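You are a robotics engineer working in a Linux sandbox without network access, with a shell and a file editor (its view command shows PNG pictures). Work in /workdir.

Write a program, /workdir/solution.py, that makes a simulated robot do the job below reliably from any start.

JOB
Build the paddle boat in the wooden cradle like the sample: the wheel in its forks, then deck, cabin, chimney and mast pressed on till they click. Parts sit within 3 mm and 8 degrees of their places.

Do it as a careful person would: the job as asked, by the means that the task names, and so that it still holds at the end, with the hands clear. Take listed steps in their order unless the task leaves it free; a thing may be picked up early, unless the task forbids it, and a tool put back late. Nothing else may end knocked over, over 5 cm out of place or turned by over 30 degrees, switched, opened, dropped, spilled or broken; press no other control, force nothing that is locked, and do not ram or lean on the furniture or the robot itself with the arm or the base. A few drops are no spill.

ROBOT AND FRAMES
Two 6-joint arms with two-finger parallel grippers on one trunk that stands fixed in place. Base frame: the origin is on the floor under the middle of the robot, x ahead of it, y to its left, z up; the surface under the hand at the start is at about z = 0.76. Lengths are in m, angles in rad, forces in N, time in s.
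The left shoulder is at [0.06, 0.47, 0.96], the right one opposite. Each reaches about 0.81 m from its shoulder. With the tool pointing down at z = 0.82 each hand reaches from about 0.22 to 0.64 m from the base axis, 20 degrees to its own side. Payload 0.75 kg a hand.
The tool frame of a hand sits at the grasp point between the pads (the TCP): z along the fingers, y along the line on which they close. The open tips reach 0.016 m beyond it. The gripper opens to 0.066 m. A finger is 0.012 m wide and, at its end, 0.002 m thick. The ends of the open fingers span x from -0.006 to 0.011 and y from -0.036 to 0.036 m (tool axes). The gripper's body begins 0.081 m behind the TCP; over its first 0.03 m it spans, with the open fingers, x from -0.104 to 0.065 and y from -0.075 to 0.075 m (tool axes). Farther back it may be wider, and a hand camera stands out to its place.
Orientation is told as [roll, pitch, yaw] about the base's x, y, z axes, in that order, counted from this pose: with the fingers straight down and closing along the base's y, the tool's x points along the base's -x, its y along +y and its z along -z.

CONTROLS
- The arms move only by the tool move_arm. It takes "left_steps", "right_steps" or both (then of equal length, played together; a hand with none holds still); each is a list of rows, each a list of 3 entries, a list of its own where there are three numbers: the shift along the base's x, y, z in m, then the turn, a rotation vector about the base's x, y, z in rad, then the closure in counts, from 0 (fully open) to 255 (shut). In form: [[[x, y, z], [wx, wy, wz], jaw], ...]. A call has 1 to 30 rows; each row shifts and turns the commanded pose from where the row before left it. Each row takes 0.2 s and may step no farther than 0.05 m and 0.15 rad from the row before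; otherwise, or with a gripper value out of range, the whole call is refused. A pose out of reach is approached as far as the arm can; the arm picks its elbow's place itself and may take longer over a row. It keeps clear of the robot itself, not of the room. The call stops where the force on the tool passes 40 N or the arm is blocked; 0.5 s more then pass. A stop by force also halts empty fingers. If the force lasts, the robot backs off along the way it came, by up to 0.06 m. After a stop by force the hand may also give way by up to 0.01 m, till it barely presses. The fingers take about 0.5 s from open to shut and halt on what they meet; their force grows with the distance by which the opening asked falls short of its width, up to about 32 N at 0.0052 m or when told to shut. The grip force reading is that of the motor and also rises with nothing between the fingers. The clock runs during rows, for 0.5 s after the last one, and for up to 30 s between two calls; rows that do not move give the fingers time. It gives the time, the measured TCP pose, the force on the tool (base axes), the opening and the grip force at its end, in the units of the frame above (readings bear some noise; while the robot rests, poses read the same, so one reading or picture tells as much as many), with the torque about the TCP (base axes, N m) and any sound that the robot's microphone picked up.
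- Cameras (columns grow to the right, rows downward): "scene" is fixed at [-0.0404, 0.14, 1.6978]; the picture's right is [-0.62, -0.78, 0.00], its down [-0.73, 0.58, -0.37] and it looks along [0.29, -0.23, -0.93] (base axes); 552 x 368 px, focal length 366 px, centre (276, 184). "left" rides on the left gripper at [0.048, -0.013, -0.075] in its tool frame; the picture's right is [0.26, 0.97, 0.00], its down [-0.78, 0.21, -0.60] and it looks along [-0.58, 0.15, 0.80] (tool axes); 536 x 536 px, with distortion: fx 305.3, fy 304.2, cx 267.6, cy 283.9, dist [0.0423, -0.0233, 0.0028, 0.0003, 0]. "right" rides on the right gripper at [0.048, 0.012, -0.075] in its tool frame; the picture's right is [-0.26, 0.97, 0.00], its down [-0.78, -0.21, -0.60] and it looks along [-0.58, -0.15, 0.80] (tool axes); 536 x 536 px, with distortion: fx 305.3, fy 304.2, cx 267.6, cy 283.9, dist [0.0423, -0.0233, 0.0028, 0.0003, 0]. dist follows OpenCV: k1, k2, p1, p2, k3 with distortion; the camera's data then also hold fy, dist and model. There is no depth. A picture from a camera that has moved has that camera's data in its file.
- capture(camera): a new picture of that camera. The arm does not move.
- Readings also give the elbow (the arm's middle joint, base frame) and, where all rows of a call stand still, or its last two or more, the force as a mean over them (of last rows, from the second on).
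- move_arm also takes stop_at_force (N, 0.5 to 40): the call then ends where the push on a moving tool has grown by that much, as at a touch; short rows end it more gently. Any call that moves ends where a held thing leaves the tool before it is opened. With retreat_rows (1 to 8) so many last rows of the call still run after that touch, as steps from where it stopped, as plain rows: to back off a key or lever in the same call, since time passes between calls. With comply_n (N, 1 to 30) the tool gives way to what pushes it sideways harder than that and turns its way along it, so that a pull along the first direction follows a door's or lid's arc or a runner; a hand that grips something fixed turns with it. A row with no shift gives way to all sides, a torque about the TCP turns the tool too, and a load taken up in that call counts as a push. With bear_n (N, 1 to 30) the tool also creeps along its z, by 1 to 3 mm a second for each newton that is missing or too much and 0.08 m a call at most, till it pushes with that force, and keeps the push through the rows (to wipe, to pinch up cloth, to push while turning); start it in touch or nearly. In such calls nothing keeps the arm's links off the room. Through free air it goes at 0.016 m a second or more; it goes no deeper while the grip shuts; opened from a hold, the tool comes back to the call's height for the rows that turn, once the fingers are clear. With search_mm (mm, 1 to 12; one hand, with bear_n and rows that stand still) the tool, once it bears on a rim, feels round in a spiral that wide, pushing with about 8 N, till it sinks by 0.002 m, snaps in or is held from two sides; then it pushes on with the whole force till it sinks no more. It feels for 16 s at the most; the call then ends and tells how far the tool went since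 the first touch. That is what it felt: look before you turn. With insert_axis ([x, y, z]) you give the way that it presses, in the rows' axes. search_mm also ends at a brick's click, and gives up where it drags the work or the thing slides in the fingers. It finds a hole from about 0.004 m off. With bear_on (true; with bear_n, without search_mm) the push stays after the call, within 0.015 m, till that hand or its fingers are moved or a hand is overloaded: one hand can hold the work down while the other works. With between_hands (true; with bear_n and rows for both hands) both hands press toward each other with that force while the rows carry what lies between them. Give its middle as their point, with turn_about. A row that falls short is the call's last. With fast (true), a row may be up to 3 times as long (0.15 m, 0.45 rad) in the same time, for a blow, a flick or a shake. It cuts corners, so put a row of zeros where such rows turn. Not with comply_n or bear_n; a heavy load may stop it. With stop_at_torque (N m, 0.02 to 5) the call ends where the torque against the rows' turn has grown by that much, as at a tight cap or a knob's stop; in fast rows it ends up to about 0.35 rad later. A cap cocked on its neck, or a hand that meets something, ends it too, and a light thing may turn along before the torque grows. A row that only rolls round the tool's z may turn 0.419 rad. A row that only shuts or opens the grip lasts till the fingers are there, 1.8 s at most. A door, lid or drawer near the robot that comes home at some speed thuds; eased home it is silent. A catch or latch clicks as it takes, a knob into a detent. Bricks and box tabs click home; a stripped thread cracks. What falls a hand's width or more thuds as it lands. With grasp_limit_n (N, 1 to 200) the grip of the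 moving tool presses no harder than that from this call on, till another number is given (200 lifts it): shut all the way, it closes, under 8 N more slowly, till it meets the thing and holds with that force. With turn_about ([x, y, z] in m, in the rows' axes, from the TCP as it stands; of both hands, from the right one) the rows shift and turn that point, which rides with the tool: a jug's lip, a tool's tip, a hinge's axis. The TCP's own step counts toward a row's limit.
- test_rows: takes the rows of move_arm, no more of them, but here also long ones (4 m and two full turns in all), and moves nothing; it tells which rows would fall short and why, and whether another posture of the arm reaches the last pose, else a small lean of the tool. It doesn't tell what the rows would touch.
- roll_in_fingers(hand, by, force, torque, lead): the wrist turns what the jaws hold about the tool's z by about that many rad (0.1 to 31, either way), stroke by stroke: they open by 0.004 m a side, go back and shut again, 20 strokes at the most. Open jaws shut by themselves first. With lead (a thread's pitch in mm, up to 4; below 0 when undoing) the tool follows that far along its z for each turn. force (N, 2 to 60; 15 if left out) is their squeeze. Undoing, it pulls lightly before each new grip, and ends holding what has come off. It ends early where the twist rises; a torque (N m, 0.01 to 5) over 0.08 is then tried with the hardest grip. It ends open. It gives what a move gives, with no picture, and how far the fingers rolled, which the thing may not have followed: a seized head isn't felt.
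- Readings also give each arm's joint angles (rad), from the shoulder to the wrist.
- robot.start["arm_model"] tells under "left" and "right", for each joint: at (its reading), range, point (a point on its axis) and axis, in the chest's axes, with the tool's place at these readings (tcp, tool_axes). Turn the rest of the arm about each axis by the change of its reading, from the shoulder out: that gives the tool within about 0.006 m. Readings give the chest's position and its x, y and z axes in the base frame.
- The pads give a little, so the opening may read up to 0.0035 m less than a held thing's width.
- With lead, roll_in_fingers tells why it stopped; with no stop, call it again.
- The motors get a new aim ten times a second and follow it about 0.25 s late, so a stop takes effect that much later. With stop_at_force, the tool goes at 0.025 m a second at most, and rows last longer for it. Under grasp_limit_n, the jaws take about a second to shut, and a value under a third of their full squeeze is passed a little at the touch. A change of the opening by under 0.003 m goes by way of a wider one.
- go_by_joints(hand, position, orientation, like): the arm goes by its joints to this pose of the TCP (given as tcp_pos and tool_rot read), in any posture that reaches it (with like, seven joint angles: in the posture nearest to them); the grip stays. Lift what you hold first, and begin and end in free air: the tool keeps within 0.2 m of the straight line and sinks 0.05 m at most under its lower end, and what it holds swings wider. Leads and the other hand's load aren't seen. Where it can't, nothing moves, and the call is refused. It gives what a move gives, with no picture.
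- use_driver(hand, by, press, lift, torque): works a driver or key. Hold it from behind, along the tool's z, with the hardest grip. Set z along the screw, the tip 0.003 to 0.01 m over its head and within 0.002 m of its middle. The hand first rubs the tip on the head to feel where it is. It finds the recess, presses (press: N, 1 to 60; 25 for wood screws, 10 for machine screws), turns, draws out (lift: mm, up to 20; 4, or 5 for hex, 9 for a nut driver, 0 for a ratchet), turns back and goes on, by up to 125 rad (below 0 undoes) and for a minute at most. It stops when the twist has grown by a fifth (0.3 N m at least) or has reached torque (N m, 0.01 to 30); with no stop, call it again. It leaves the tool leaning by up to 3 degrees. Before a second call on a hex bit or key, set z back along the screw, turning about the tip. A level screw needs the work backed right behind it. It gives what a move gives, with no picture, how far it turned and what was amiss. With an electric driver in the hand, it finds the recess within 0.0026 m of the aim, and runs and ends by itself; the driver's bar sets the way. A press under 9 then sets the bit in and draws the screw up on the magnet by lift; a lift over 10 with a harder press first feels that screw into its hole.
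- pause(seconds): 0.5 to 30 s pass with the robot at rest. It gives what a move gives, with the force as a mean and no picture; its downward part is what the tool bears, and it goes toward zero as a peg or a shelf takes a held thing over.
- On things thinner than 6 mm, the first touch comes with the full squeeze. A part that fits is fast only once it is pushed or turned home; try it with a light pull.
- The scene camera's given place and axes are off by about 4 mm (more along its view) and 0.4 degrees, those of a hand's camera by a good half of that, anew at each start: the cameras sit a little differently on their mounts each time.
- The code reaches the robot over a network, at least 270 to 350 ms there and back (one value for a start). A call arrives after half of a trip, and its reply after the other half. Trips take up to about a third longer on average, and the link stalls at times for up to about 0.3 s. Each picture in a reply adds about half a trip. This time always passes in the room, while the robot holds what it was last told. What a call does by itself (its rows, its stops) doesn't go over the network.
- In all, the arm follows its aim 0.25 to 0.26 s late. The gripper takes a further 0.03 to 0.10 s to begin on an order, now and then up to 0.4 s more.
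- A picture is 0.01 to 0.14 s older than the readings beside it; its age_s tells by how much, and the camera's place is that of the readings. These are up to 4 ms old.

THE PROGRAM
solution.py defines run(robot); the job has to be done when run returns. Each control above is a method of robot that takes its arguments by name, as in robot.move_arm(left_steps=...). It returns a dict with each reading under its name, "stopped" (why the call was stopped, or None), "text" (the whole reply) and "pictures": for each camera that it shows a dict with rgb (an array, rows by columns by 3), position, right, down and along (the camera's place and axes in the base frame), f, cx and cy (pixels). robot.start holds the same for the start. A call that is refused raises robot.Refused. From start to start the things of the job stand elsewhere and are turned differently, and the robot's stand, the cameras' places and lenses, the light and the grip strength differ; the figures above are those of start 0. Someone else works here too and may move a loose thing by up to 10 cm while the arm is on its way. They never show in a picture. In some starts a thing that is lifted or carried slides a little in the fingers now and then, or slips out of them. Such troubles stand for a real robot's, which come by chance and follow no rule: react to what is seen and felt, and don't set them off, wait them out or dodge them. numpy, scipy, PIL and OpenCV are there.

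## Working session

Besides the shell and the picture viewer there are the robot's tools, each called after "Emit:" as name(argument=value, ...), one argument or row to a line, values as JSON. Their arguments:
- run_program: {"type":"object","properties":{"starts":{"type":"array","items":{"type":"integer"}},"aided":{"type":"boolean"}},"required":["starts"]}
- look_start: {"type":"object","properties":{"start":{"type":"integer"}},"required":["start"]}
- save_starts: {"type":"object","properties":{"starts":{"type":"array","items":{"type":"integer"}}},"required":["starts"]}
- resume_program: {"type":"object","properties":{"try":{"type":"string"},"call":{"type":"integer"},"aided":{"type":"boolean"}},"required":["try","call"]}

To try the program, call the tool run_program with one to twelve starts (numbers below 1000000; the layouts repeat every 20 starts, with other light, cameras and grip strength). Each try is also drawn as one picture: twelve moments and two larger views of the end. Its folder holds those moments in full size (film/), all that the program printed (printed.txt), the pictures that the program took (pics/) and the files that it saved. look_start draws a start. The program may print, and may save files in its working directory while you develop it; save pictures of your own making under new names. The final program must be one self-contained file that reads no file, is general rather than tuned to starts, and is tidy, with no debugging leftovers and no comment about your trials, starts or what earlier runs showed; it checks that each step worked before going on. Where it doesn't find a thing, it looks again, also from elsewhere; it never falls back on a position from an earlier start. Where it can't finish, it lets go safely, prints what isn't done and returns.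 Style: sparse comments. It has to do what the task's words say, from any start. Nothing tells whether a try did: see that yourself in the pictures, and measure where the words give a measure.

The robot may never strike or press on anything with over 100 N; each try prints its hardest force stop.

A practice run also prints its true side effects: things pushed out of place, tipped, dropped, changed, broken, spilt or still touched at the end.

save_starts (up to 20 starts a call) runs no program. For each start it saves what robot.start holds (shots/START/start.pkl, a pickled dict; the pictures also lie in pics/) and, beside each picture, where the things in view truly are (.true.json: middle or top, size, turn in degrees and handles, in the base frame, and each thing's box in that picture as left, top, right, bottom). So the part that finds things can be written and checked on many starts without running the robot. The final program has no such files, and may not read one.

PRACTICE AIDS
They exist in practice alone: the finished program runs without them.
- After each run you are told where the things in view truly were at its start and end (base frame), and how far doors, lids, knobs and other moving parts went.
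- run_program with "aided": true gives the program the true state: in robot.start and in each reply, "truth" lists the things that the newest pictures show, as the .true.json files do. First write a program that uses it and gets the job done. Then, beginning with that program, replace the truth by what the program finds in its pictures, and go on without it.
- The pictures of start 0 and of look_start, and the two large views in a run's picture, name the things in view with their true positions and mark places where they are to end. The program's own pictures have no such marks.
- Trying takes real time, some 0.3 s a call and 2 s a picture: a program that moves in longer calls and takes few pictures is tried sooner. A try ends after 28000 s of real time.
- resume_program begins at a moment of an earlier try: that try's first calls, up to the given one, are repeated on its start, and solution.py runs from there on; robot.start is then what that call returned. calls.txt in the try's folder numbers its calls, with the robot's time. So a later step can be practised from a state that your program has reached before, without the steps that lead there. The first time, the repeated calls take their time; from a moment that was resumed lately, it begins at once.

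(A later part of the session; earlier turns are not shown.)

```bash
cd /workdir; cat src/d_arm.py
```

```text
# ---------------------------------------------------------------- the arms

JOINTS = [0, 1, 3, 4, 5, 6]
DOWNWARD = np.diag([-1.0, 1.0, -1.0])
TIPS = shift(3.2, 0, 16.3)
# A joint comes to rest short of its command by its play, and gives way to the arm's weight.
PLAY = np.array([0.0027, 0.0185, 0.0075, 0.0023, 0.0032, 0.003])
SAG = np.array([0.0, 0.0225, 0.009, 0.14, 0.035, 0.0])
STIFFNESS = np.array([500.0, 500, 500, 100, 100, 100])
RUN_UP = np.array([0.008, 0.025, 0.015, 0.01, 0.01, 0.012])
LIFT = np.array([0.0, -1.0, 0.0, 0.0, 1.0, 0.0])


class Trouble(Exception):
    """A step did not work; the job goes on from what is then seen."""


class Link:
    """The robot, with its latest readings."""

    def __init__(self, robot):
        self.robot, self.reading = robot, robot.start
        self.latched = 0

    def call(self, control, **arguments):
        try:
            self.reading = getattr(self.robot, control)(**arguments)
        except self.robot.Refused as why:
            raise Trouble(f"the robot refused a move: {why}")
        heard = str(self.reading.get("heard"))
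        self.latched += heard.count("snap") + heard.count("click") - heard.count("pop")
        dbg(self.reading.get("heard") and "  heard " + heard, self.reading["stopped"])
        return self.reading

    def picture(self, camera):
        return self.robot.capture(camera=camera)["pictures"][camera]


def jaw_counts(width):
    return int(np.clip(round(255 * (1 - width / 66)), 0, 255))


def attitude(yaw, lean=0.0):
    """The hand's turn: pointing down, leant away from its camera, then turned about the vertical."""
    return rot_z(yaw) @ rot_y(-lean) @ DOWNWARD


class Arm:
    def __init__(self, link, side):
        self.link, self.side = link, side
        start = link.robot.start
        model = start["arm_model"][side]
        chest = pose(np.array(start["chest axes"]).T, 1000 * np.array(start["chest position"]))
        self.at = np.array(model["at"])[JOINTS]
        self.limits = np.array(model["range"])[JOINTS] + [0.12, -0.12]
        self.limits[2, 0], self.limits[4, 0] = 0.3, 0.3
        self.points = apply(chest, 1000 * np.array(model["point"])[JOINTS])
        self.axes = unit(np.array(model["axis"])[JOINTS] @ chest[:3, :3].T)
        u, _, vt = np.linalg.svd(np.array(model["tool_axes"]).T)
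        self.tcp = chest @ pose(u @ vt, 1000 * np.array(model["tcp"]))
        self.shoulder = self.points[1]
        self.wrist = apply(inv(self.tcp), self.points[4])
        self.offsets, self.tool = np.zeros(6), TIPS
        self.sign = np.sign(self.shoulder[1])
        self.camera = inv(self.tcp_read()) @ View(start["pictures"][side]).pose
        self.mount, self.known = inv(TIPS) @ self.camera, None
        self.aim, self.jaw = self.q, 0
        self.held, self.grip = None, None

    def tcp_read(self):
        turn, place = (self.link.reading[self.side + key] for key in ("_tool_rot", "_tcp_pos"))
        return pose(Rotation.from_euler("xyz", turn).as_matrix() @ DOWNWARD, 1000 * np.array(place))

    def angles_at(self, T):
        """The joint angles as a reading of the TCP tells them, which is finer than their own reading."""
        q = np.array(self.link.reading[self.side + "_joint angles"])[JOINTS]
        for _ in range(2):
            here, axes, points = self.chain(q)
            q = q + np.linalg.solve(np.c_[np.cross(axes, here[:3, 3] - points), axes].T, gap(T, here))
        return q

    @property
    def q(self):
        if self.known is None or self.known[0] is not self.link.reading:
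            self.known = self.link.reading, self.angles_at(self.tcp_read())
        return self.known[1].copy()

    @property
    def width(self):
        return 1000 * self.link.reading[self.side + "_gripper_width"]

    def chain(self, q):
        """The TCP's pose and the joints' axes and places at these angles."""
        R, p = np.eye(3), np.zeros(3)
        axes, points = np.zeros((6, 3)), np.zeros((6, 3))
        for k in range(6):
            axes[k], points[k] = R @ self.axes[k], R @ self.points[k] + p
            R = R @ rot(self.axes[k] * (q[k] - self.at[k]))
            p = points[k] - R @ self.points[k]
        return pose(R, p) @ self.tcp, axes, points

    def hand(self, q=None):
        """Where the fingertips truly are at these readings."""
        return self.chain((self.q if q is None else q) + self.offsets)[0] @ self.tool

    def jacobian(self, q, point):
        _, axes, points = self.chain(q + self.offsets)
        return np.c_[np.cross(axes, point - points), axes].T

    def solve(self, H):
        """The readings at which the hand is at H, with the elbow up, or None."""
        T = H @ inv(self.tool)
        a, d = self.axes, np.zeros(6)
        upper, fore = self.points[2] - self.shoulder, self.points[4] - self.points[2]
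        goal = apply(T, self.wrist) - self.shoulder
        bend = (goal @ goal - upper @ upper - fore @ fore) / (2 * norm(upper) * norm(fore))
        if abs(bend) > 1:
            return None
        d[0] = turn_about(a[0], upper + fore, goal)
        d[2] = np.arccos(bend) - turn_about(a[2], upper, fore)
        R1, R3 = rot(a[0] * d[0]), rot(a[2] * d[2])
        d[1] = turn_about(a[1], upper + R3 @ fore, R1.T @ goal)
        M = (R1 @ rot(a[1] * d[1]) @ R3).T @ T[:3, :3] @ self.tcp[:3, :3].T
        d[4] = np.arccos(np.clip(a[3] @ M @ a[5], -1, 1)) - turn_about(a[4], a[3], a[5])
        R5 = rot(a[4] * d[4])
        d[3] = turn_about(a[3], R5 @ a[5], M @ a[5])
        d[5] = turn_about(a[5], a[4], (rot(a[3] * d[3]) @ R5).T @ M @ a[4])
        q = wrap(self.at + d - self.offsets)
        return q if self.allows(q) else None

    def allows(self, q, margin=0.0):
        return bool(((q > self.limits[:, 0] + margin) & (q < self.limits[:, 1] - margin)).all())

    def strain(self, q):
        """How awkward a posture is."""
        return float((max(0, 1.35 - q[2]) / 0.35) ** 2 + (max(0, 0.7 - q[4]) / 0.35) ** 2
                     + (max(0, q[4] - 1.9) / 0.2) ** 2 + (q[3] / 2.2) ** 2 + (q[5] / 2.7) ** 6)

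    def sag(self, q):
        T, axes, points = self.chain(q)
        masses = ((points[2], 2, 0.9), (points[4], 4, 0.9), (apply(T, (0, 0, -110)), 6, 1.0))
        return SAG * [sum(m * cross(p - points[k], UP) @ axes[k] for p, last, m in masses if k < last) / 1000
                      for k in range(6)]

    def send(self, aims, **options):
        """Plays commanded joint angles, a row or more for each."""
        rows, last = [], self.chain(self.aim)[0]
        for a, b in zip([self.aim] + aims, aims):
            step = gap(self.chain(b)[0], last)
            n = int(max(norm(step[:3]) / 46, norm(step[3:]) / 0.138)) + 1
            for k in range(1, n + 1):
                T = self.chain(a + (b - a) * k / n)[0]
                step, last = gap(T, last), T
                rows.append([(step[:3] / 1000).tolist(), step[3:].tolist(), self.jaw])
        for k in range(0, len(rows), 30):
            reply = self.link.call("move_arm", **{self.side + "_steps": rows[k:k + 30]}, **options)
            if reply["stopped"]:
                self.aim = self.q
                raise Trouble("the arm was stopped: " + reply["stopped"])
        self.aim = aims[-1]

    def follow(self, path, trust=1.0):
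        """Moves through these readings, leading each joint by its play. Learns from where the joints end."""
        last, aims, way = self.q, [], np.zeros(6)
        for q in path:
            way = np.clip(way + (q - last) / 0.0006, -1, 1)
            aims.append(q + self.sag(q) + PLAY * way)
            last = q
        self.send(aims + aims[-1:])
        lead = self.aim - self.q - self.sag(self.q)
        likely = np.where(np.abs(way) == 1, PLAY * way, np.clip(lead, -PLAY, PLAY))
        self.aim = self.aim + trust * (likely - lead)

    def eased(self, a, b, speed):
        """Readings from a to b along which the hand starts and ends gently; speed in mm a row."""
        steps = [gap(self.hand(a + (b - a) * (k + 1) / 4), self.hand(a + (b - a) * k / 4)) for k in range(4)]
        n = int(1.25 * 4 * max(max(norm(s[:3]) / speed, norm(s[3:]) / 0.135) for s in steps)) + 1
        t = np.arange(1, n + 1) / n
        return [a + (b - a) * s for s in 0.5 * t + 0.5 * (3 * t * t - 2 * t ** 3)]

    def line(self, H, speed=12.0, trust=1.0):
        """Moves the hand straight to H."""
        here = self.hand()
        step = gap(H, here)
        n = int(max(norm(step[:3]) / speed, norm(step[3:]) / 0.1)) + 1
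        self.follow([self.reach(nudged(here, step * k / n)) for k in range(1, n + 1)], trust)

    def back_off(self, by, speed=10.0):
        """Draws the hand back along its fingers, or as nearly so as the arm can."""
        here = self.hand()
        inward = unit(self.shoulder - here[:3, 3]) * (1, 1, 0)
        ways = [unit(way + k * inward) for k in (0, 0.3, 1) for way in (-here[:3, 2], UP)]
        ends = [shift(*(by * way)) @ here for way in ways]
        self.line(next((H for H in ends if self.solve(H) is not None), ends[0]), speed)

    def creep(self, goal, joints):
        """Brings some joints to the goal with a run-up, since they stick over short steps."""
        q = self.q
        moving = np.isin(np.arange(6), joints)
        goal = np.where(moving, goal, q)
        way = np.where((goal >= q) | np.isin(np.arange(6), (1, 2)), 1, -1)
        start = goal - way * np.maximum(RUN_UP, way * (goal - q)) * moving
        self.follow([start] * 2 * bool(norm(start - q) > 1e-9) + [start + (goal - start) * s for s in (0.4, 0.75, 1)], 0.6)

    def trim(self, H, point, firm, joints):
        """The readings that bring the hand nearest to H by these joints alone, and the miss that is left."""
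        q, P = self.q, shift(*point)
        for _ in range(2):
            here = self.hand(q) @ P
            J, r = self.jacobian(q, here[:3, 3])[:, joints], gap(H @ P, here)
            d = np.linalg.solve(J.T @ firm @ J, J.T @ firm @ r)
            q[joints] += d
        r = r - J @ d
        return q, float(np.sqrt(r @ firm @ r))

    def poise(self, H, point, firm, above):
        """Brings the hand to rest above H, so that the shoulder alone lowers it to there, as finely as firm says."""
        for attempt in range(9):
            if self.trim(H, point, firm, [1])[1] < 1 + 0.1 * attempt:
                return
            q, left = self.trim(H, point, firm, [1, 3, 4, 5])
            if left < 0.75 + 0.05 * attempt:
                self.creep(q, [k for k in (3, 4, 5) if abs(q[k] - self.q[k]) > 0.0008])
            else:
                q = self.reach(H)
                q[1] += above / self.jacobian(q, H[:3, 3])[2, 1]
                self.creep(q, range(6))

    def reach(self, H):
        q = self.solve(H)
        if q is None:
            raise Trouble("the place is out of reach")
        return q

    def push(self, point, force):
        """The aims that make a point of the hand, as it stands, bear down with this force."""
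        q = self.q
        torque = -force * self.jacobian(q, apply(self.hand(), point))[2] / 1000
        return q + self.sag(q) + torque / STIFFNESS + PLAY * np.clip(torque / STIFFNESS / PLAY, -1, 1)

    def feel(self, force, wide):
        """Bears down and feels round for the hole."""
        rows = [[[0, 0, 0], [0, 0, 0], self.jaw]] * 5
        reply = self.link.call("move_arm", **{self.side + "_steps": rows}, bear_n=force, search_mm=wide,
                               insert_axis=[0, 0, -1])
        dbg("  feel", [l for l in reply["text"].splitlines() if not l.startswith(("left", "right", "chest"))])
        self.aim = self.q + self.sag(self.q)

    def set_jaw(self, width, relax=False):
        self.jaw, q = jaw_counts(width), self.q
        self.send([q + self.sag(q) if relax else self.aim] * 5)

    def view(self, picture=None):
        view = View(picture or self.link.picture(self.side))
        view.arm, view.q, view.opening = self, self.angles_at(view.pose @ inv(self.camera)), self.width
        return self.place_view(view)

    def place_view(self, view):
        view.pose = self.hand(view.q) @ self.mount
        view.blind = grown(view.paint(finger_solids(view.opening), self.hand(view.q)), 3)
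        return view

    def fit_mount(self, views):
        """Finds the camera's place on the hand from the outline of the fingers."""
        mount, firm = self.mount, firmness(2.5, 0.15)
        for reaches in ((25, 18, 12), (8, 5, 3, 2)):
            info, pull = np.zeros((6, 6)), np.zeros(6)
            for view in views:
                bare = copy.copy(view)
                bare.pose, bare.blind = mount, np.zeros_like(view.blind)
                camera = pose(None, mount[:3, 3])
                fingers = joined([(Shape(finger_solids(view.opening)), inv(camera))], 1.5)
                fit = Fit([bare], fingers, camera, firm, reaches)
                if fit.share > 0.4:
                    info += fit.info
                    pull += fit.info @ gap(fit.pose, camera)
            d = np.linalg.solve(info + firm, pull)
            mount = nudged(mount, -d)
        self.mount = mount
```

```bash
cd /workdir; cat src/e_world.py
```

```text
# ---------------------------------------------------------------- what is where

WORK_AREA = np.array([[170.0, -470], [700, 600]])
OFFSETS = np.diag((np.array([2.0, 1.0, 1.0, 3.5, 2.0, 3.0]) * DEG) ** -2)
SLIPS = [(0, 0, 0), (0, 5, 0), (0, 0, 9), (0, 0, -9), (5, 0, 0), (-5, 0, 0), (0, 0, 20), (0, 0, -20), (0, 10, 0)]
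CELL = 4.0
BERTH = Shape([box(-92, 92, -40, 40, 0, 60, WOOD)], step=8)
CAMERA_NOISE = np.linalg.inv(firmness(0.25, 0.08))


class Stay:
    """A spell in which a thing keeps still, with what the hands' cameras saw of it."""

    def __init__(self, T, firm):
        self.pose, self.anchor, self.firm, self.sights = T, T, firm, []


class World:
    def __init__(self, link, arms):
        self.link, self.arms = link, arms
        self.parts = make_parts()
        self.hull, self.wheel, self.deck, self.cabin, self.chimney, self.mast = self.parts
        self.cradle = Thing("cradle", cradle_shape(), [WOOD], spins=2)
        self.rack = Thing("rack", rack_shape(), [WOOD], spins=2)
        self.sample = Thing("sample", sample_shape(self.parts), [p.colours[0] for p in self.parts])
        self.things = [self.sample, self.cradle, self.rack] + self.parts
        self.boat, self.stays = None, []
        self.feet, self.table = np.zeros((0, 2)), None

    def placed(self, but=()):
        return [t for t in self.things if t.pose is not None and t not in but]

    def home(self, part):
        return (self.boat or self.cradle).pose @ part.home

    # -------- calibration

    def begin_stay(self, thing, T):
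        """Notes that the thing now keeps still at about T; if it lies flat, its height and tilt are known."""
        firm = firmness(30, 20)
        for R, level in itertools.product(thing.rests, (TABLE, TABLE + PLATE)):
            flat = thing.resting(turn_onto(T[:3, :3] @ R[2], UP) @ T[:3, :3], *thing.middle(T)[:2], level)
            off = gap(flat, T)
            if np.abs(R[2]).max() > 0.9999 and abs(off[2]) < 2 and norm(off[3:]) < 3 * DEG:
                T, firm = flat, firmness((30, 30, 0.6), (0.3, 0.3, 20))
                break
        thing.pose, thing.stay = T, Stay(T, firm)
        self.stays.append(thing.stay)

    def note(self, thing, view, fit):
        axes = both_ways(view.pose)
        seen = inv(view.pose) @ fit.pose
        spread = np.linalg.inv(0.4 * axes.T @ fit.info @ axes + firmness(50, 30))
        noise = lever(seen[:3, 3]) @ CAMERA_NOISE @ lever(seen[:3, 3]).T
        if thing.round:
            spread[3:, 3:] += np.outer(seen[:3, 2], seen[:3, 2])
        thing.stay.sights.append((view.arm, view.q, seen, np.linalg.inv(spread + noise)))

    def adjust(self, rounds=3):
        """Finds the joints' offsets and the things' poses that agree best with all that was seen."""
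        stays = [s for s in self.stays if s.sights]
        for turn in range(rounds):
            n = 24 + 6 * len(stays)
            H, g = np.zeros((n, n)), np.zeros(n)

            def add(index, J, weight, r):
                H[np.ix_(index, index)] += J.T @ weight @ J
                g[index] += J.T @ weight @ r

            for k, arm in enumerate(self.arms):
                J = arm.jacobian(arm.at, arm.tcp[:3, 3])[:3] / 10
                add(12 * k + np.arange(6), np.eye(6), OFFSETS + J.T @ J, arm.offsets)
                add(12 * k + np.arange(6, 12), np.eye(6), firmness(0.7, 0.15), gap(inv(TIPS) @ arm.tool, np.eye(4)))
            for k, stay in enumerate(stays):
                own = 24 + 6 * k + np.arange(6)
                add(own, np.eye(6), stay.firm, gap(stay.pose, stay.anchor))
                for arm, q, seen, weight in stay.sights:
                    hand = arm.hand(q)
                    T, axes = hand @ arm.mount @ seen, both_ways(hand @ arm.mount)
                    r, weight = gap(T, stay.pose), axes @ weight @ axes.T
                    J = np.c_[arm.jacobian(q, T[:3, 3]), lever(T[:3, 3] - hand[:3, 3]) @ both_ways(hand), -np.eye(6)]
                    doubt = 1 + (r @ weight @ r / 25 if turn >= rounds - 3 else 0)
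                    add(np.r_[12 * self.arms.index(arm) + np.arange(12), own], J, weight / doubt, r)
            d = -np.linalg.solve(H, g)
            for k, arm in enumerate(self.arms):
                arm.offsets = arm.offsets + d[12 * k:12 * k + 6]
                arm.tool = arm.tool @ nudged(np.eye(4), d[12 * k + 6:12 * k + 12])
            for k, stay in enumerate(stays):
                stay.pose = nudged(stay.pose, d[24 + 6 * k:30 + 6 * k])
        for thing in self.things + [self.boat]:
            if thing and thing.stay:
                thing.pose = thing.stay.pose
        self.move_with_boat()

    def calibrate(self, arm, views):
        """Finds the cradle in each view, however far the arm is from its readings, and then the arm's offsets."""
        cradle, pairs = self.cradle, []
        for view in views:
            starts = [cradle.pose] + [T for _, T in self.candidates(view, cradle, cradle.middle(), 80)[:1]]
            starts = [T @ S for T in starts for S in cradle.twins]
            fits = [Fit([view], cradle.shape, T, firmness(20, 4), (30, 22, 15, 10, 7, 5, 3, 2)) for T in starts]
            ends = [[f for f in fits if (f.pose[:3, 0] @ cradle.pose[:3, 0] > 0) == same] for same in (True, False)]
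            pairs.append([max(end, key=lambda f: f.share + f.inner) for end in ends])
        pairs = [(view, pair) for view, pair in zip(views, pairs) if max(f.share for f in pair) > 0.5]
        if len(pairs) < 3:
            return False
        k = 0
        if cradle.stay is None:
            k = int(sum(b.share + b.inner - a.share - a.inner for _, (a, b) in pairs) > 0)
            self.begin_stay(cradle, cradle.pose @ cradle.twins[k])
        before = list(cradle.stay.sights)
        for view, pair in pairs:
            self.note(cradle, view, pair[k])
        self.adjust(6)
        cradle.stay.sights = before
        good = [self.refit(cradle, arm.place_view(view), adjust=False) is not None for view in views]
        self.adjust()
        return sum(good) >= 3

    # -------- seeing

    def in_front(self, thing):
        """The shapes that may hide a thing, with their poses."""
        own = [p for p in self.parts if thing is self.boat and p.in_place and p is not self.wheel]
        others = [(t.shape, t.pose) for t in self.placed(own + [thing]) if t.stay or t.in_place or t is self.sample]
        return others + [(a.held.shape, a.hand() @ a.grip) for a in self.arms if a.held not in (None, thing)]

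    def hidden(self, view, thing):
        """The pixels that tell nothing about a thing: fingers, arms, and other things of its colours."""
        own = sum(view.likeness(c) for c in thing.colours) > 0.5
        dark = (view.likeness(BLACK) > 0.5) & (view.blind == 0)
        if BLACK in thing.colours:
            r = 13 * view.pixels_per_mm(view.on_level([view.centre], TABLE + 38)[0])
            dark = grown(grown(~dark, r) == 0, r + 2) > 0
        out = (view.blind > 0) | dark
        for other in self.placed([thing]):
            labels = view.paint(other.shape.solids, other.pose)
            margin = (4 if other.stay else 8) * view.pixels_per_mm(other.middle())
            out |= grown(np.isin(labels, np.add(thing.colours, 1)), min(margin, 25)) > 0
            if other is self.sample or other.in_place:
                out |= (labels > 0) & ~own
        return out

    def candidates(self, view, thing, near=None, within=60.0):
        """Scored poses for the thing in one view, best first."""
        hidden, out = self.hidden(view, thing), []
        for spot, seed in blobs(view, thing, hidden, TABLE + 10):
            for level, under in self.levels(thing):
                point = view.on_level([view.pixels(spot)], level + 10)[0]
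                if not ((point[:2] > WORK_AREA[0]) & (point[:2] < WORK_AREA[1])).all():
                    continue
                if under and (np.abs(apply(inv(under.pose), point) - under.shape.middle)
                              > under.shape.high - under.shape.middle + 14)[:2].any():
                    continue
                if near is None or norm(point[:2] - near[:2]) < within:
                    out += guesses(view, thing, point, seed, hidden, level, 2 if near is None else None)
        return sorted(out, key=lambda t: -t[0])

    def levels(self, thing):
        """The heights on which a thing may lie, each with what it would lie on."""
        out = [(TABLE, None)]
        if thing in self.parts and self.cradle.pose is not None:
            out.append((TABLE + PLATE, self.cradle))
            if self.boat:
                out.append((TABLE + PLATE + (DECK_TOP if self.deck.in_place else RIM), self.boat))
        return out

    def likely_poses(self, thing, views):
        """Rough poses for the thing, the one that most views agree on first."""
        least = 0.25 if thing in self.parts else 0.4
        groups = [[(s, T, thing.middle(T)) for s, T in self.candidates(view, thing) if s > least] for view in views]

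        def support(candidate):
            return candidate[0] + sum(max([s for s, _, p in group if norm(p - candidate[2]) < 22], default=0)
                                      for group in groups)

        out = []
        for _, T, p in sorted(sum(groups, []), key=support, reverse=True):
            if all(norm(p - thing.middle(S)) > 45 for S in out):
                out.append(T)
        return out

    def locate_roughly(self, thing, views):
        thing.pose, thing.stay = next(iter(self.likely_poses(thing, views)), None), None

    def scene(self):
        """A picture from the fixed camera, which is placed by the cradle once that is known."""
        for arm in self.arms:
            self.park(arm)
        return self.place_scene(View(self.link.picture("scene")))

    def place_scene(self, view):
        cradle = self.cradle
        if cradle.stay:
            for _, T in self.candidates(view, cradle, cradle.middle(), 70)[:1]:
                start = shift(*(cradle.middle(T) - cradle.middle())) @ cradle.pose
                fit = Fit([view], cradle.shape, start, firmness((8, 8, 2), (0.1, 0.1, 0.5)), (4, 3, 2))
                if fit.share > 0.5:
                    view.pose = cradle.pose @ inv(fit.pose) @ view.pose
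        return view

    def agreement(self, view, thing, T):
        """How well the thing at T covers its colour in the view, and the share of it that is in sight."""
        if apply(inv(view.pose), thing.middle(T))[2] < 30 or not view.within(view.pixels(thing.middle(T)), -60):
            return 0.0, 0.0
        return Patch(view, thing, thing.middle(T), self.hidden(view, thing)).overlap(T)

    def identify(self, thing, views, within=60.0):
        """Finds how the thing lies from close views of where it is thought to be."""
        near = thing.middle()
        starts = [T for view in views for _, T in self.candidates(view, thing, near, within)[:7]]
        others, best, tried = self.in_front(thing), None, []
        for T in starts:
            if any(self.alike(thing, T, S, 3, 10) for S in tried):
                continue
            tried.append(T)
            fit = Fit(views, thing.shape, T, firmness(5, 12 if thing is self.mast else 5), (10, 7, 5, 3, 2), others)
            cover = [self.agreement(view, thing, fit.pose) for view in views]
            overlap = sum(a * b for a, b in cover) / max(sum(b for _, b in cover), 0.3)
            score = fit.share + overlap + 0.3 * fit.inner
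            dbg2("    guess", np.round(thing.middle(fit.pose)), np.round(fit.pose[2, :3], 2), fit.share, fit.count, fit.inner, np.round(cover, 2).tolist())
            if fit.count > 20 and fit.share > 0.5 and overlap > 0.5 and (best is None or score > best[0]):
                best = score, fit.pose
        if best is None:
            return False
        self.begin_stay(thing, best[1])
        for view in views:
            self.refit(thing, view, adjust=False)
        self.adjust()
        return bool(thing.stay.sights)

    @staticmethod
    def alike(thing, A, B, mm, degrees):
        if thing.round:
            ends = angle_between(A[:3, 2], B[:3, 2])
            turn = min(ends, np.pi - ends) if thing.name == "wheel" else ends
        else:
            turn = min(norm(gap(A @ S, B)[3:]) for S in thing.twins)
        return norm(thing.middle(A) - thing.middle(B)) < mm and turn < degrees * DEG

    def refit(self, thing, view, adjust=True, reaches=(6, 4, 3, 2)):
        """Measures a still thing anew. Gives its pose as it is for the hand just now, or None if it is not there."""
        fit = Fit([view], thing.shape, thing.pose, firmness(3, 3), reaches, self.in_front(thing))
        if fit.count < 14 or fit.share < 0.55:
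            return None
        self.note(thing, view, fit)
        if not adjust:
            return fit.pose
        back = inv(view.pose)
        self.adjust(2)
        view.arm.place_view(view)
        info = 0.4 * fit.info
        off = gap(view.pose @ back @ fit.pose, thing.pose)
        return nudged(thing.pose, np.linalg.solve(info + firmness(0.4, 0.3), info @ off))

    def grow_boat(self, T):
        """Makes one thing of the parts that are fitted; it is at about T."""
        firm = [p for p in self.parts if p.in_place and p is not self.wheel]
        self.boat = Thing("boat", joined([(p.shape, p.home) for p in firm]), [p.colours[0] for p in firm])
        self.boat.pose, self.boat.stay = T, Stay(T, firmness((0.8, 0.8, 0.3), (0.4, 0.3, 0.6)))
        self.stays.append(self.boat.stay)
        self.move_with_boat()

    def move_with_boat(self):
        for part in self.parts:
            if part.in_place:
                part.pose, part.stay = self.boat.pose @ part.home, None

    def measure_grip(self, arm, view):
        """Finds how the part sits in the fingers. Tells whether it is there."""
        part, hand = arm.held, arm.hand(view.q)
        axes, others = both_ways(hand), self.in_front(part)
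        fits = []
        for x, z, degrees in SLIPS:
            T = hand @ shift(x, 0, z) @ pose(rot_y(degrees * DEG)) @ arm.grip
            about_tips = axes.T @ lever(hand[:3, 3] - T[:3, 3])
            firm = about_tips.T @ firmness((3, 1, 3), (2.5, 5, 2.5)) @ about_tips
            fits.append(Fit([view], part.shape, T, firm, (16, 11, 7, 5, 3, 2), others))
            if fits[-1].share > 0.8:
                break
        fit = max(fits, key=lambda f: f.share)
        if fit.share < 0.55 or fit.count < 14:
            return False
        arm.grip = inv(hand) @ fit.pose
        return True

    # -------- room

    def room(self, shape, T, but=()):
        """The gap between a shape at T and the things on the table."""
        return min([distance(shape, T, t.shape, t.pose) for t in self.placed(but)], default=30.0)

    def on_cradle(self, part):
        """Whether a loose part lies where the boat is to be built."""
        if part.pose is None or part.in_place:
            return False
        return distance(part.shape, part.pose, BERTH, self.cradle.pose) < 1

    def note_table(self, views):
        """Maps the bare table: what is pale in the views and lies among the things that stand on it."""
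        size = ((WORK_AREA[1] - WORK_AREA[0]) / CELL).astype(int)
        cells = np.stack(np.meshgrid(*map(np.arange, size), indexing="ij"), -1)
        ground = np.dstack([WORK_AREA[0] + CELL * cells, np.full(size, TABLE)])
        pale, seen = np.zeros(size), np.zeros(size)
        for view in views:
            uv = view.pixels(ground)
            free = view.within(uv) & (sample(view.blind, uv) == 0)
            hsv = sample(view.hsv, uv)
            pale += free & (hsv[..., 1] < 0.22) & (hsv[..., 2] > 0.4)
            seen += free
        feet = np.concatenate([apply(t.pose, t.shape.corners) for t in self.placed()])
        self.feet = np.r_[self.feet, feet[:, 1::-1]]
        among, known = np.zeros(size, np.uint8), np.zeros(size, np.uint8)
        cv2.fillConvexPoly(among, cv2.convexHull(((self.feet - WORK_AREA[0, ::-1]) / CELL).astype(np.int32)), 1)
        for thing in self.placed():
            corners = (apply(thing.pose, thing.shape.corners)[:, :2] - WORK_AREA[0]) / CELL
            cv2.fillConvexPoly(known, cv2.convexHull(corners[:, ::-1].astype(np.int32)), 1)
        bare = cv2.medianBlur(((pale > 0.4 * seen) | (grown(known, 12 / CELL) > 0)).astype(np.uint8), 5)
        self.table = cv2.distanceTransform(bare & grown(among, 10 / CELL), cv2.DIST_L2, 3) * CELL

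    def is_bare(self, part, T):
        cells = ((apply(T, part.shape.corners)[:, :2] - WORK_AREA[0]) / CELL).astype(int)
        cells = np.clip(cells, 0, np.subtract(self.table.shape, 1))
        return self.table[cells[:, 0], cells[:, 1]].min() > 8 and self.room(part.shape, T, [part]) > 12

    def bare_spots(self, part):
        """Places for the part's middle on the bare table, each with the room there is round it."""
        out, least = [], min(part.shape.high - part.shape.low) / 2 + 14
        others = self.placed([part])
        for x, y in itertools.product(*(np.arange(*WORK_AREA[:, k], 25.0) for k in (0, 1))):
            spare = self.table[tuple((((x, y) - WORK_AREA[0]) / CELL).astype(int))]
            for t in others if spare > least else ():
                local = apply(inv(t.pose), (x, y, TABLE + 8))
                spare = min(spare, norm(local - np.clip(local, t.shape.low, t.shape.high)))
            if spare > least:
                out.append((x, y, spare - least))
        return out

    def gaps(self, arm, H, opening, but=()):
        """The gaps from the hand at H, with what it holds, to the things and the other hand, and to the table."""
        shapes = [(hand_shape(round(opening)), H)] + ([(arm.held.shape, H @ arm.grip)] if arm.held else [])
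        other = self.other(arm)
        theirs = [(hand_shape(round(other.width)), other.hand())]
        theirs += [(other.held.shape, other.hand() @ other.grip)] if other.held else []
        least = min(min([self.room(s, T, but)] + [distance(s, T, *o) for o in theirs]) for s, T in shapes)
        return least, min(apply(T, s.corners)[:, 2].min() for s, T in shapes) - TABLE

    def other(self, arm):
        return self.arms[1 - self.arms.index(arm)]

    def route(self, arm, goal, opening):
        """Readings through which the arm gets to the goal with room to spare, as low as it can."""
        def spare(q):
            things, table = self.gaps(arm, arm.hand(q), opening)
            return min(things, table - 18)

        start = arm.q
        ends = [(arm.hand(q)[:3, 3], spare(q) - 1.5) for q in (start, goal)]

        def clear(a, b, margin):
            step = gap(arm.hand(a), arm.hand(b))
            n = int(norm(step[:3]) / (margin + 1) + norm(step[3:]) / 0.15) + 2
            for k in sorted(range(1, n + 1), key=lambda k: abs(k - n / 2)):
                q = a + (b - a) * k / n
                tip = arm.hand(q)[:3, 3]
                if spare(q) < min([margin] + [least + max(norm(tip - p) - 10, 0) * margin / 70 for p, least in ends]):
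                    return False
            return True

        def risen(q):
            ups = [q + k * LIFT for k in (0.06, 0.12, 0.2, 0.3, 0.42)]
            ups += [arm.solve(shift(z=z) @ arm.hand(q)) for z in (45, 100)]
            return [q] + [up for up in ups if up is not None and arm.allows(up)]

        ups = sorted(itertools.product(risen(start), risen(goal)), key=lambda ab: sum(arm.hand(q)[2, 3] for q in ab))
        for margin in (17, 7):
            upright = functools.cache(lambda a, b: a == b or clear(np.array(a), np.array(b), margin))
            for a, b in ups:
                if upright(tuple(start), tuple(a)) and upright(tuple(b), tuple(goal)) and clear(a, b, margin):
                    return [leg for leg in ((start, a), (a, b), (b, goal)) if norm(leg[0] - leg[1]) > 1e-6]
        return None

    def travel(self, arm, H, opening=None):
        goal = arm.solve(H)
        legs = None if goal is None else self.route(arm, goal, max(arm.width, opening or 0))
        if legs is None:
            raise Trouble("there is no free way for the hand")
        if opening is not None:
            arm.jaw = jaw_counts(opening)
        arm.follow([q for a, b in legs for q in arm.eased(a, b, 30 if arm.held else 40)] or [goal])

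    def park(self, arm):
        H = pose(attitude(-0.5 * arm.sign), (300, 400 * arm.sign, TABLE + 230))
        if norm(arm.hand()[:3, 3] - H[:3, 3]) > 40:
            self.travel(arm, H, None if arm.held else 66)

    def viewpoint(self, arm, point, reach, before=(), but=(), spread=False):
        """A pose from which the hand's camera sees the point well, unlike the poses before."""
        ray = arm.mount[:3, :3] @ unit([0, -0.46, 1])
        facing = np.arctan2(*(point - arm.shoulder)[1::-1])
        found = []
        for turn, lean, far in itertools.product(range(-120, 121, 30), range(-30, 31, 15), (1, 1.25)):
            R = attitude(facing + turn * DEG, lean * DEG)
            H = pose(R, point - R @ (arm.mount[:3, 3] + ray * reach * far))
            q = arm.solve(H)
            if q is None or apply(H, (0, 0, -216))[2] < TABLE + 165:
                continue
            cost = 0.5 * arm.strain(q) + 0.15 * norm(q - arm.q) + 2 * (far - 1) + 0.3 * (1 + (R @ ray)[2]) / 0.2
            for B in before:
                cost += 3 * max(0, 1 - angle_between(R @ ray, B[:3, :3] @ ray) / (42 * DEG))
                cost += spread * 2 * max(0, 1 - norm(gap(H, B)[3:]) / (75 * DEG))
            found.append((cost, H))
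        for _, H in sorted(found, key=lambda t: t[0]):
            eye = (H @ arm.mount)[:3, 3]
            blocked = any(t.shape.first_hit(apply(inv(t.pose), eye), apply(inv(t.pose), [point]), -8)[0][0] < 0.9
                          for t in self.placed(but) if t is self.sample or t.in_place)
            things, table = self.gaps(arm, H, 66)
            if not blocked and things > 22 and table > 45:
                return H
        return None

    def views_of(self, arm, point, reach, count, but=(), spread=False, before=()):
        self.park(self.other(arm))
        poses, views = list(before), []
        for _ in range(count):
            H = self.viewpoint(arm, point, reach, poses, but, spread)
            if H is not None:
                self.travel(arm, H, 66)
                poses.append(H)
                views.append(arm.view())
        return views

    def nearest_arm(self, point):
        return min(self.arms, key=lambda a: norm(point - a.shoulder) + 1000 * (a.held is not None))
```

```bash
cd /workdir; cat src/f_plan.py; cat dev/log.py dev/mk.sh dev/exp_tail.py dev/ed.py
```

```text
# ---------------------------------------------------------------- which hand holds a part how

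BACK = 55.0
SPARE = np.array([0.06, 0.06, 0.22, 0.1, 0.07, 0.12])
MOST_TILT = 43 * DEG
HANDOVER_COST, RELAY_COST = 4.0, 4.5


class Way:
    """An arm's grip on a part that is at T, to take it from there or to leave it there."""

    def __init__(self, arm, grip, T, twin, cost, final=False):
        self.arm, self.grip, self.pose, self.twin = arm, grip, T, twin
        self.cost, self.final = cost, final
        self.hand = T @ twin @ grip.pose
        self.opening = None


class Plan:
    """A pick and an end; between them a meeting of the hands, if the end is the other arm's."""

    def __init__(self, cost, pick, end, meeting=None):
        self.cost, self.pick, self.end, self.meeting = cost, pick, end, meeting


class Planner:
    def __init__(self, world, part):
        self.world, self.part = world, part
        self.meetings = {}
        self.fittings = self.ways(world.home(part), [g for g in part.grips if g.fits], True)

    @staticmethod
    def effort(arm, H, spare=SPARE):
        """The strain of having the hand at H and backing away from there; None if it is out of reach."""
        angles = [arm.solve(T) for T in (H, H @ shift(z=-BACK), shift(z=40) @ H)]
        if any(q is None or not arm.allows(q, spare) for q in angles):
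            return None
        return (arm.strain(angles[0]) + arm.strain(angles[1])) / 2

    def ways(self, T, grips, final=False, holder=None):
        out = []
        for twin, grip in itertools.product(self.part.twins, grips):
            H = T @ twin @ grip.pose
            tilt = np.arccos(np.clip(-H[2, 2], -1, 1))
            if tilt > MOST_TILT or abs(H[2, 1]) > 0.3:
                continue
            for arm in [holder] if holder else self.world.arms:
                effort = self.effort(arm, H, 0.03 if holder else SPARE)
                if effort is not None:
                    cost = grip.cost + effort + (tilt / DEG / (22 if final else 30)) ** 2 + (H[2, 1] / 0.12) ** 2
                    out.append(Way(arm, grip, T, twin, cost, final))
        return sorted(out, key=lambda way: way.cost)

    def has_room(self, way):
        """Chooses the opening for a way and adds the cost of a tight spot."""
        if way.opening is None:
            way.opening, best = 0, 99.0
            grip = way.grip
            narrow = min(round(grip.width + 11), 66)
            for opening, cost in ((narrow, 0),) if way.final else ((round(grip.opening), 0), (narrow, 0.5)):
                hand = hand_shape(opening)
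                but = [self.part] + [t for t in self.world.parts if way.final and self.world.on_cradle(t)]
                if apply(way.hand, hand.corners)[:, 2].min() < TABLE or self.world.room(hand, way.hand, but) <= 0:
                    continue
                room = min(self.world.room(hand, shift(z=4) @ way.hand @ shift(z=-d), but) for d in (0, 12, 30, BACK))
                cost += 3 * max(0, 1 - room / 6) ** 2
                if room > 0.8 and cost < best:
                    way.opening, best = opening, cost
            way.cost += best
        return way.opening > 0

    def meeting(self, giver, taker):
        """Where and how two hands can both hold the part: the cost, its pose and the twin for the taker."""
        key = (giver.arm, giver.grip, taker.grip)
        if key not in self.meetings:
            twins = self.part.twins[::max(len(self.part.twins) // 8, 1)]
            found = (self.meeting_place(giver, taker, twin) for twin in twins)
            self.meetings[key] = min((m for m in found if m), key=lambda m: m[0], default=None)
        return self.meetings[key]

    def meeting_place(self, giver, taker, twin):
        A, B = giver.grip.pose, twin @ taker.grip.pose
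        first, second = hand_shape(round(giver.grip.width + 14)), hand_shape(round(taker.grip.opening))
        apart = min(distance(first, A, second, B @ shift(z=-d)) for d in (0, 15, 35))
        if angle_between(A[:3, 2], B[:3, 2]) < 75 * DEG or apart < 5:
            return None
        across = unit(A[:3, 2] - B[:3, 2]) * -giver.arm.sign
        up = -unit(A[:3, 2] + B[:3, 2] + 0.01 * A[:3, 0])
        up = unit(up - across * (up @ across))
        level, middle, found = np.array([cross(across, up), across, up]), (A[:3, 3] + B[:3, 3]) / 2, []
        for yaw, roll, pitch in itertools.product((0, -30, 30), (0, -20, 20), range(-150, 181, 30)):
            R = rot_z(yaw * DEG) @ rot_x(roll * DEG) @ rot_y(pitch * DEG) @ level
            if max(R[2] @ A[:3, 2], R[2] @ B[:3, 2]) > 0.1:
                continue
            for x, height in itertools.product((0, 70), (95, 130, 170)):
                T = pose(R, (self.world.cradle.pose[0, 3] + x, 0, TABLE + height) - R @ middle)
                efforts = [self.effort(giver.arm, T @ A), self.effort(taker.arm, T @ B)]
                if None not in efforts:
                    found.append((sum(efforts) + height / 100 + 2 * max(0, 1 - apart / 12), T))
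        for cost, T in sorted(found, key=lambda t: t[0]):
            shapes = [(first, T @ A), (second, T @ B), (second, T @ B @ shift(z=-BACK)), (self.part.shape, T)]
            if all(self.world.room(s, S, [self.part]) > 25 and apply(S, s.corners)[:, 2].min() > TABLE + 55
                   for s, S in shapes):
                return cost, T, twin
        return None

    def best(self, picks, ends, limit=40.0, handover=True):
        """The cheapest plan from one of the picks to one of the ends."""
        best = None
        for pick in picks:
            for end in ends:
                if end.arm is pick.arm and end.grip is pick.grip and pick.cost + end.cost < limit:
                    if self.has_room(pick) and self.has_room(end) and pick.cost + end.cost < limit:
                        best = Plan(pick.cost + end.cost, pick, end)
                        limit = best.cost
        if handover and picks and ends and picks[0].cost + ends[0].cost + HANDOVER_COST < limit:
            givers, takers = self.shortlist(picks), self.shortlist(ends)
            pairs = [(a.cost + b.cost + HANDOVER_COST, a, b) for a in givers for b in takers if a.arm is not b.arm]
            for cost, pick, end in sorted(pairs, key=lambda t: t[0])[:60]:
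                meeting = self.meeting(pick, end) if cost + 2 < limit else None
                if meeting and cost + meeting[0] < limit:
                    best = Plan(cost + meeting[0], pick, end, meeting[1:])
                    limit = best.cost
        return best

    def shortlist(self, ways):
        """For each arm, the best few ways with different grips that have room."""
        out = {}
        for way in ways:
            key = (way.arm, way.grip)
            if key not in out and sum(arm is way.arm for arm, _ in out) < 8 and self.has_room(way):
                out[key] = way
        return list(out.values())

    def spots(self, avoid):
        """Poses in which the part can be laid on the bare table, the handiest first."""
        world, part, out = self.world, self.part, []
        rests = part.rests[:2 if part is world.mast else 1]
        for x, y, spare in world.bare_spots(part):
            turns = (0,) if part.round and part is not world.wheel else range(0, 360, 30)
            for R, degrees in itertools.product(rests, turns):
                T = part.resting(rot_z(degrees * DEG) @ R, x, y, TABLE)
                if avoid is None or not world.alike(part, T, avoid, 30, 25):
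                    reach = max(norm(np.array([x, y]) - arm.shoulder[:2]) for arm in world.arms)
                    out.append((reach / 60 + 3 * max(0, 1 - spare / 40), T))
        out = [t for t in sorted(out, key=lambda t: t[0]) if world.is_bare(part, t[1])]
        return [T for _, T in out[:60]]

    def relay(self, picks, limit, avoid):
        """The cheapest plan that lays the part down where it can then be taken and fitted."""
        best, found = None, []
        grips = list({way.grip for way in self.shortlist(picks)})
        for T in self.spots(avoid):
            onward = self.best(self.ways(T, self.part.grips), self.fittings, limit - RELAY_COST)
            if onward:
                found.append((onward.cost + RELAY_COST, T))
                plan = self.best(picks, self.ways(T, grips), limit - found[-1][0], handover=False)
                if plan:
                    best, limit = plan, plan.cost + found[-1][0]
        for cost, T in sorted(found, key=lambda t: t[0])[:0 if best else 4]:
            plan = self.best(picks, self.ways(T, self.part.grips), limit - cost)
            if plan:
                best, limit = plan, plan.cost + cost
        return best

    def way_as_held(self, arm, poses, final=False):
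        """The best way to leave the held part at one of these poses as it sits in the fingers, or None."""
        S = inv(arm.grip)
        grip = Grip(S[:3, 3], S[:3, 1], S[:3, 2], arm.width, min(arm.width + 14, 66), False)
        ways = sorted((way for T in poses for way in self.ways(T, [grip], final, arm)), key=lambda way: way.cost)
        return min(itertools.islice(filter(self.has_room, ways), 12), key=lambda way: way.cost, default=None)

    def way_down(self, arm):
        """How to leave the held part on the table, lying if it can."""
        part, spots = self.part, self.spots(None)
        hanging = turn_onto(arm.hand()[:3, 2], -UP) @ (arm.hand() @ arm.grip)[:3, :3]
        way = (self.way_as_held(arm, spots)
               or self.way_as_held(arm, [part.resting(hanging, *part.middle(T)[:2], TABLE) for T in spots]))
        if way is None:
            raise Trouble(f"there is no room to put the {part.name} down")
        return way

    def plan(self, aside=False):
        """How to fit the part, or to bring it nearer to that; with aside, how to lay it out of the way."""
        picks = self.ways(self.part.pose, self.part.grips)
        plan = None if aside else self.best(picks, self.fittings)
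        if plan is None or plan.cost > RELAY_COST + 2 + 6 * (plan.meeting is not None):
            plan = self.relay(picks, plan.cost if plan else 40.0, self.part.pose) or plan
        if plan is None:
            raise Trouble(f"neither hand can get at the {self.part.name}")
        return plan


# ---- dev logging
import pickle as _pickle, time as _time, traceback as _tb
np.set_printoptions(precision=2, suppress=True, linewidth=200)
LOG = []
import io as _io
_DBG = _io.StringIO()
NOTES = []
def note(kind, **k):
    NOTES.append(dict(kind=kind, at=len(LOG), **k))
def dbg(*a):
    a = [x for x in a if x is not None]
    if a: print(f'[{len(LOG)}/{sum(l[0] == "capture" for l in LOG)}]', *[round(float(x), 2) if isinstance(x, (float, np.floating)) else x for x in a], file=_DBG, flush=True)
def mmdeg(g): return np.round(g / [1, 1, 1, DEG, DEG, DEG], 1)
def dbg2(*a): pass
class Recorder:
    def __init__(self, robot):
        self._r, self.start, self.Refused = robot, robot.start, robot.Refused
    def __getattr__(self, name):
        def f(**k):
            try:
                r = getattr(self._r, name)(**k)
            except self.Refused as e:
                LOG.append((name, k, str(e))); raise
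            LOG.append((name, k, {**r, 'pictures': {c: {a: b for a, b in p.items() if a != 'rgb'} for c, p in (r.get('pictures') or {}).items()}}))
            return r
        return f
_send = Arm.send
def _logged_send(self, aims, **o):
    q0, a0 = self.q, self.aim
    out = _send(self, aims, **o)
    note('send', side=self.side, q0=q0, aim0=a0, aims=aims, q=self.q, held=self.held and self.held.name, options=o)
    return out
Arm.send = _logged_send
_run = run
def run(robot):
    t = _time.time()
    try:
        rec = Recorder(robot); _run(rec)
    except BaseException:
        _tb.print_exc(file=__import__('sys').stdout)
    finally:
        if type(robot).__name__ != 'Replay':
            _pickle.dump(dict(start=rec.start, first=robot.start, log=LOG, notes=NOTES), open('log.pkl', 'wb'))
        open('dbg.txt', 'w').write(_DBG.getvalue())
        print('calls', len(LOG), 'pictures', sum(l[0] == 'capture' for l in LOG), 'real', round(_time.time() - t), 'cpu', round(_time.process_time()))
_JOB = []
_ji = Job.__init__
def _job_init(self, robot):
    _ji(self, robot); _JOB.append(self)
Job.__init__ = _job_init
def _npic(): return sum(l[0] == 'capture' for l in LOG)
def _snapshot():
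    W = _JOB[-1].world
    return dict(things={t.name: (t.pose, t.stay is not None, t.in_place) for t in W.things}, boat=W.boat and W.boat.pose,
                boat_parts=W.boat and W.boat.colours, table=W.table, feet=W.feet, latched=W.link.latched, surveyed=_JOB[-1].surveyed,
                stays=[(st.pose, st.anchor, st.firm, [(a.side, q, se, w) for a, q, se, w in st.sights], next((t.name for t in W.things + [W.boat] if t and t.stay is st), None)) for st in W.stays],
                arms={a.side: dict(offsets=a.offsets, tool=a.tool, mount=a.mount, grip=a.grip, held=a.held and a.held.name, aim=a.aim, jaw=a.jaw) for a in W.arms})
_pic = Link.picture
def _logged_picture(self, camera):
    note('state', n=_npic(), **_snapshot())
    p = _pic(self, camera); p['n'] = _npic() - 1
    return p
Link.picture = _logged_picture
_vi = View.__init__
def _view_init(self, p):
    _vi(self, p); self.n = p.get('n', -1)
View.__init__ = _view_init
_fi = Fit.__init__
def _name(shape):
    W = _JOB[-1].world
    return next((t.name for t in W.things + [W.boat] if t and t.shape is shape), None)
def _fit_init(self, views, shape, T, firm, reaches=(8, 5, 3, 2), others=()):
    _fi(self, views, shape, T, firm, reaches, others)
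    note('fit', caller=__import__('sys')._getframe(1).f_code.co_name, name=_name(shape), views=[(v.n, v.pose) for v in views], start=T, firm=firm,
         reaches=reaches, others=[(_name(s), S) for s, S in others], pose=self.pose, share=self.share, count=self.count, inner=self.inner,
         boat_parts=_JOB[-1].world.boat and _JOB[-1].world.boat.colours)
Fit.__init__ = _fit_init
_tr = Trouble.__init__
def _trouble_init(self, *a):
    _tr(self, *a)
    dbg('!!', *a)
    if _JOB: note('trouble', why=a, n=_npic(), stack=_tb.format_stack(limit=6), **_snapshot())
Trouble.__init__ = _trouble_init
_step = Job.step
def _logged_step(self):
    note('step', n=_npic(), **_snapshot())
    return _step(self)
Job.step = _logged_step
def revive(job, s):
    W = job.world; W.table = s['table']; W.feet = s['feet']; W.link.latched = s['latched']; job.surveyed = s['surveyed']
    for t in W.things: t.pose, _, t.in_place = s['things'][t.name]
    if s['boat'] is not None: W.grow_boat(s['boat'])
    W.stays = []
    for P, A, firm, sights, name in s['stays']:
        st = Stay(A, firm); st.pose = P; st.sights = [(W.arms[a == 'right'], q, se, w) for a, q, se, w in sights]; W.stays.append(st)
        for t in W.things + [W.boat]:
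            if t and t.name == name: t.stay = st
    for a in W.arms:
        for k, v in s['arms'][a.side].items(): setattr(a, k, v)
        a.held = next((p for p in W.parts if p.name == a.held), None)
def resume_from(run_name, at, then=None):
    def _run2(robot):
        L = _pickle.load(open('/workdir/runs/' + run_name + '/log.pkl', 'rb'))
        now, robot.start = robot.start, L['start']
        job = Job(robot); job.link.reading = now
        revive(job, next(x for x in L['notes'] if x['kind'] in ('step', 'state') and x['at'] == at))
        (then or Job.build)(job)
    globals()['_run'] = _run2
cd /workdir; cat src/*.py dev/log.py > solution.py; python -c "import solution"
def truths(job, cam='scene'):
    r = job.link.robot.capture(camera=cam)
    if r.get('heard'): dbg('capture heard', r['heard'])
    T = r['truth']['things'] if isinstance(r['truth'], dict) else r['truth']
    return ' '.join(t['name'].split()[-1][:2] + str(round(1000 * t['centre'][2])) + '/%.0f' % t.get('tilt', -1) for t in T if t['name'].split()[-1] in ('hull', 'deck', 'cabin', 'chimney', 'mast') and abs(t['centre'][0] * 1000 - job.world.cradle.pose[0, 3]) < 15)
class Done(BaseException): pass
def edit(path,*pairs):
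    path='/workdir/src/'+path; s=open(path).read()
    for a,b in pairs:
        assert s.count(a)==1,(path,a,s.count(a))
        s=s.replace(a,b)
    open(path,'w').write(s)
def between(path,a,b,new):
    path='/workdir/src/'+path; s=open(path).read(); i=s.index(a); j=s.index(b,i) if b else len(s)
    open(path,'w').write(s[:i]+new+s[j:])
```

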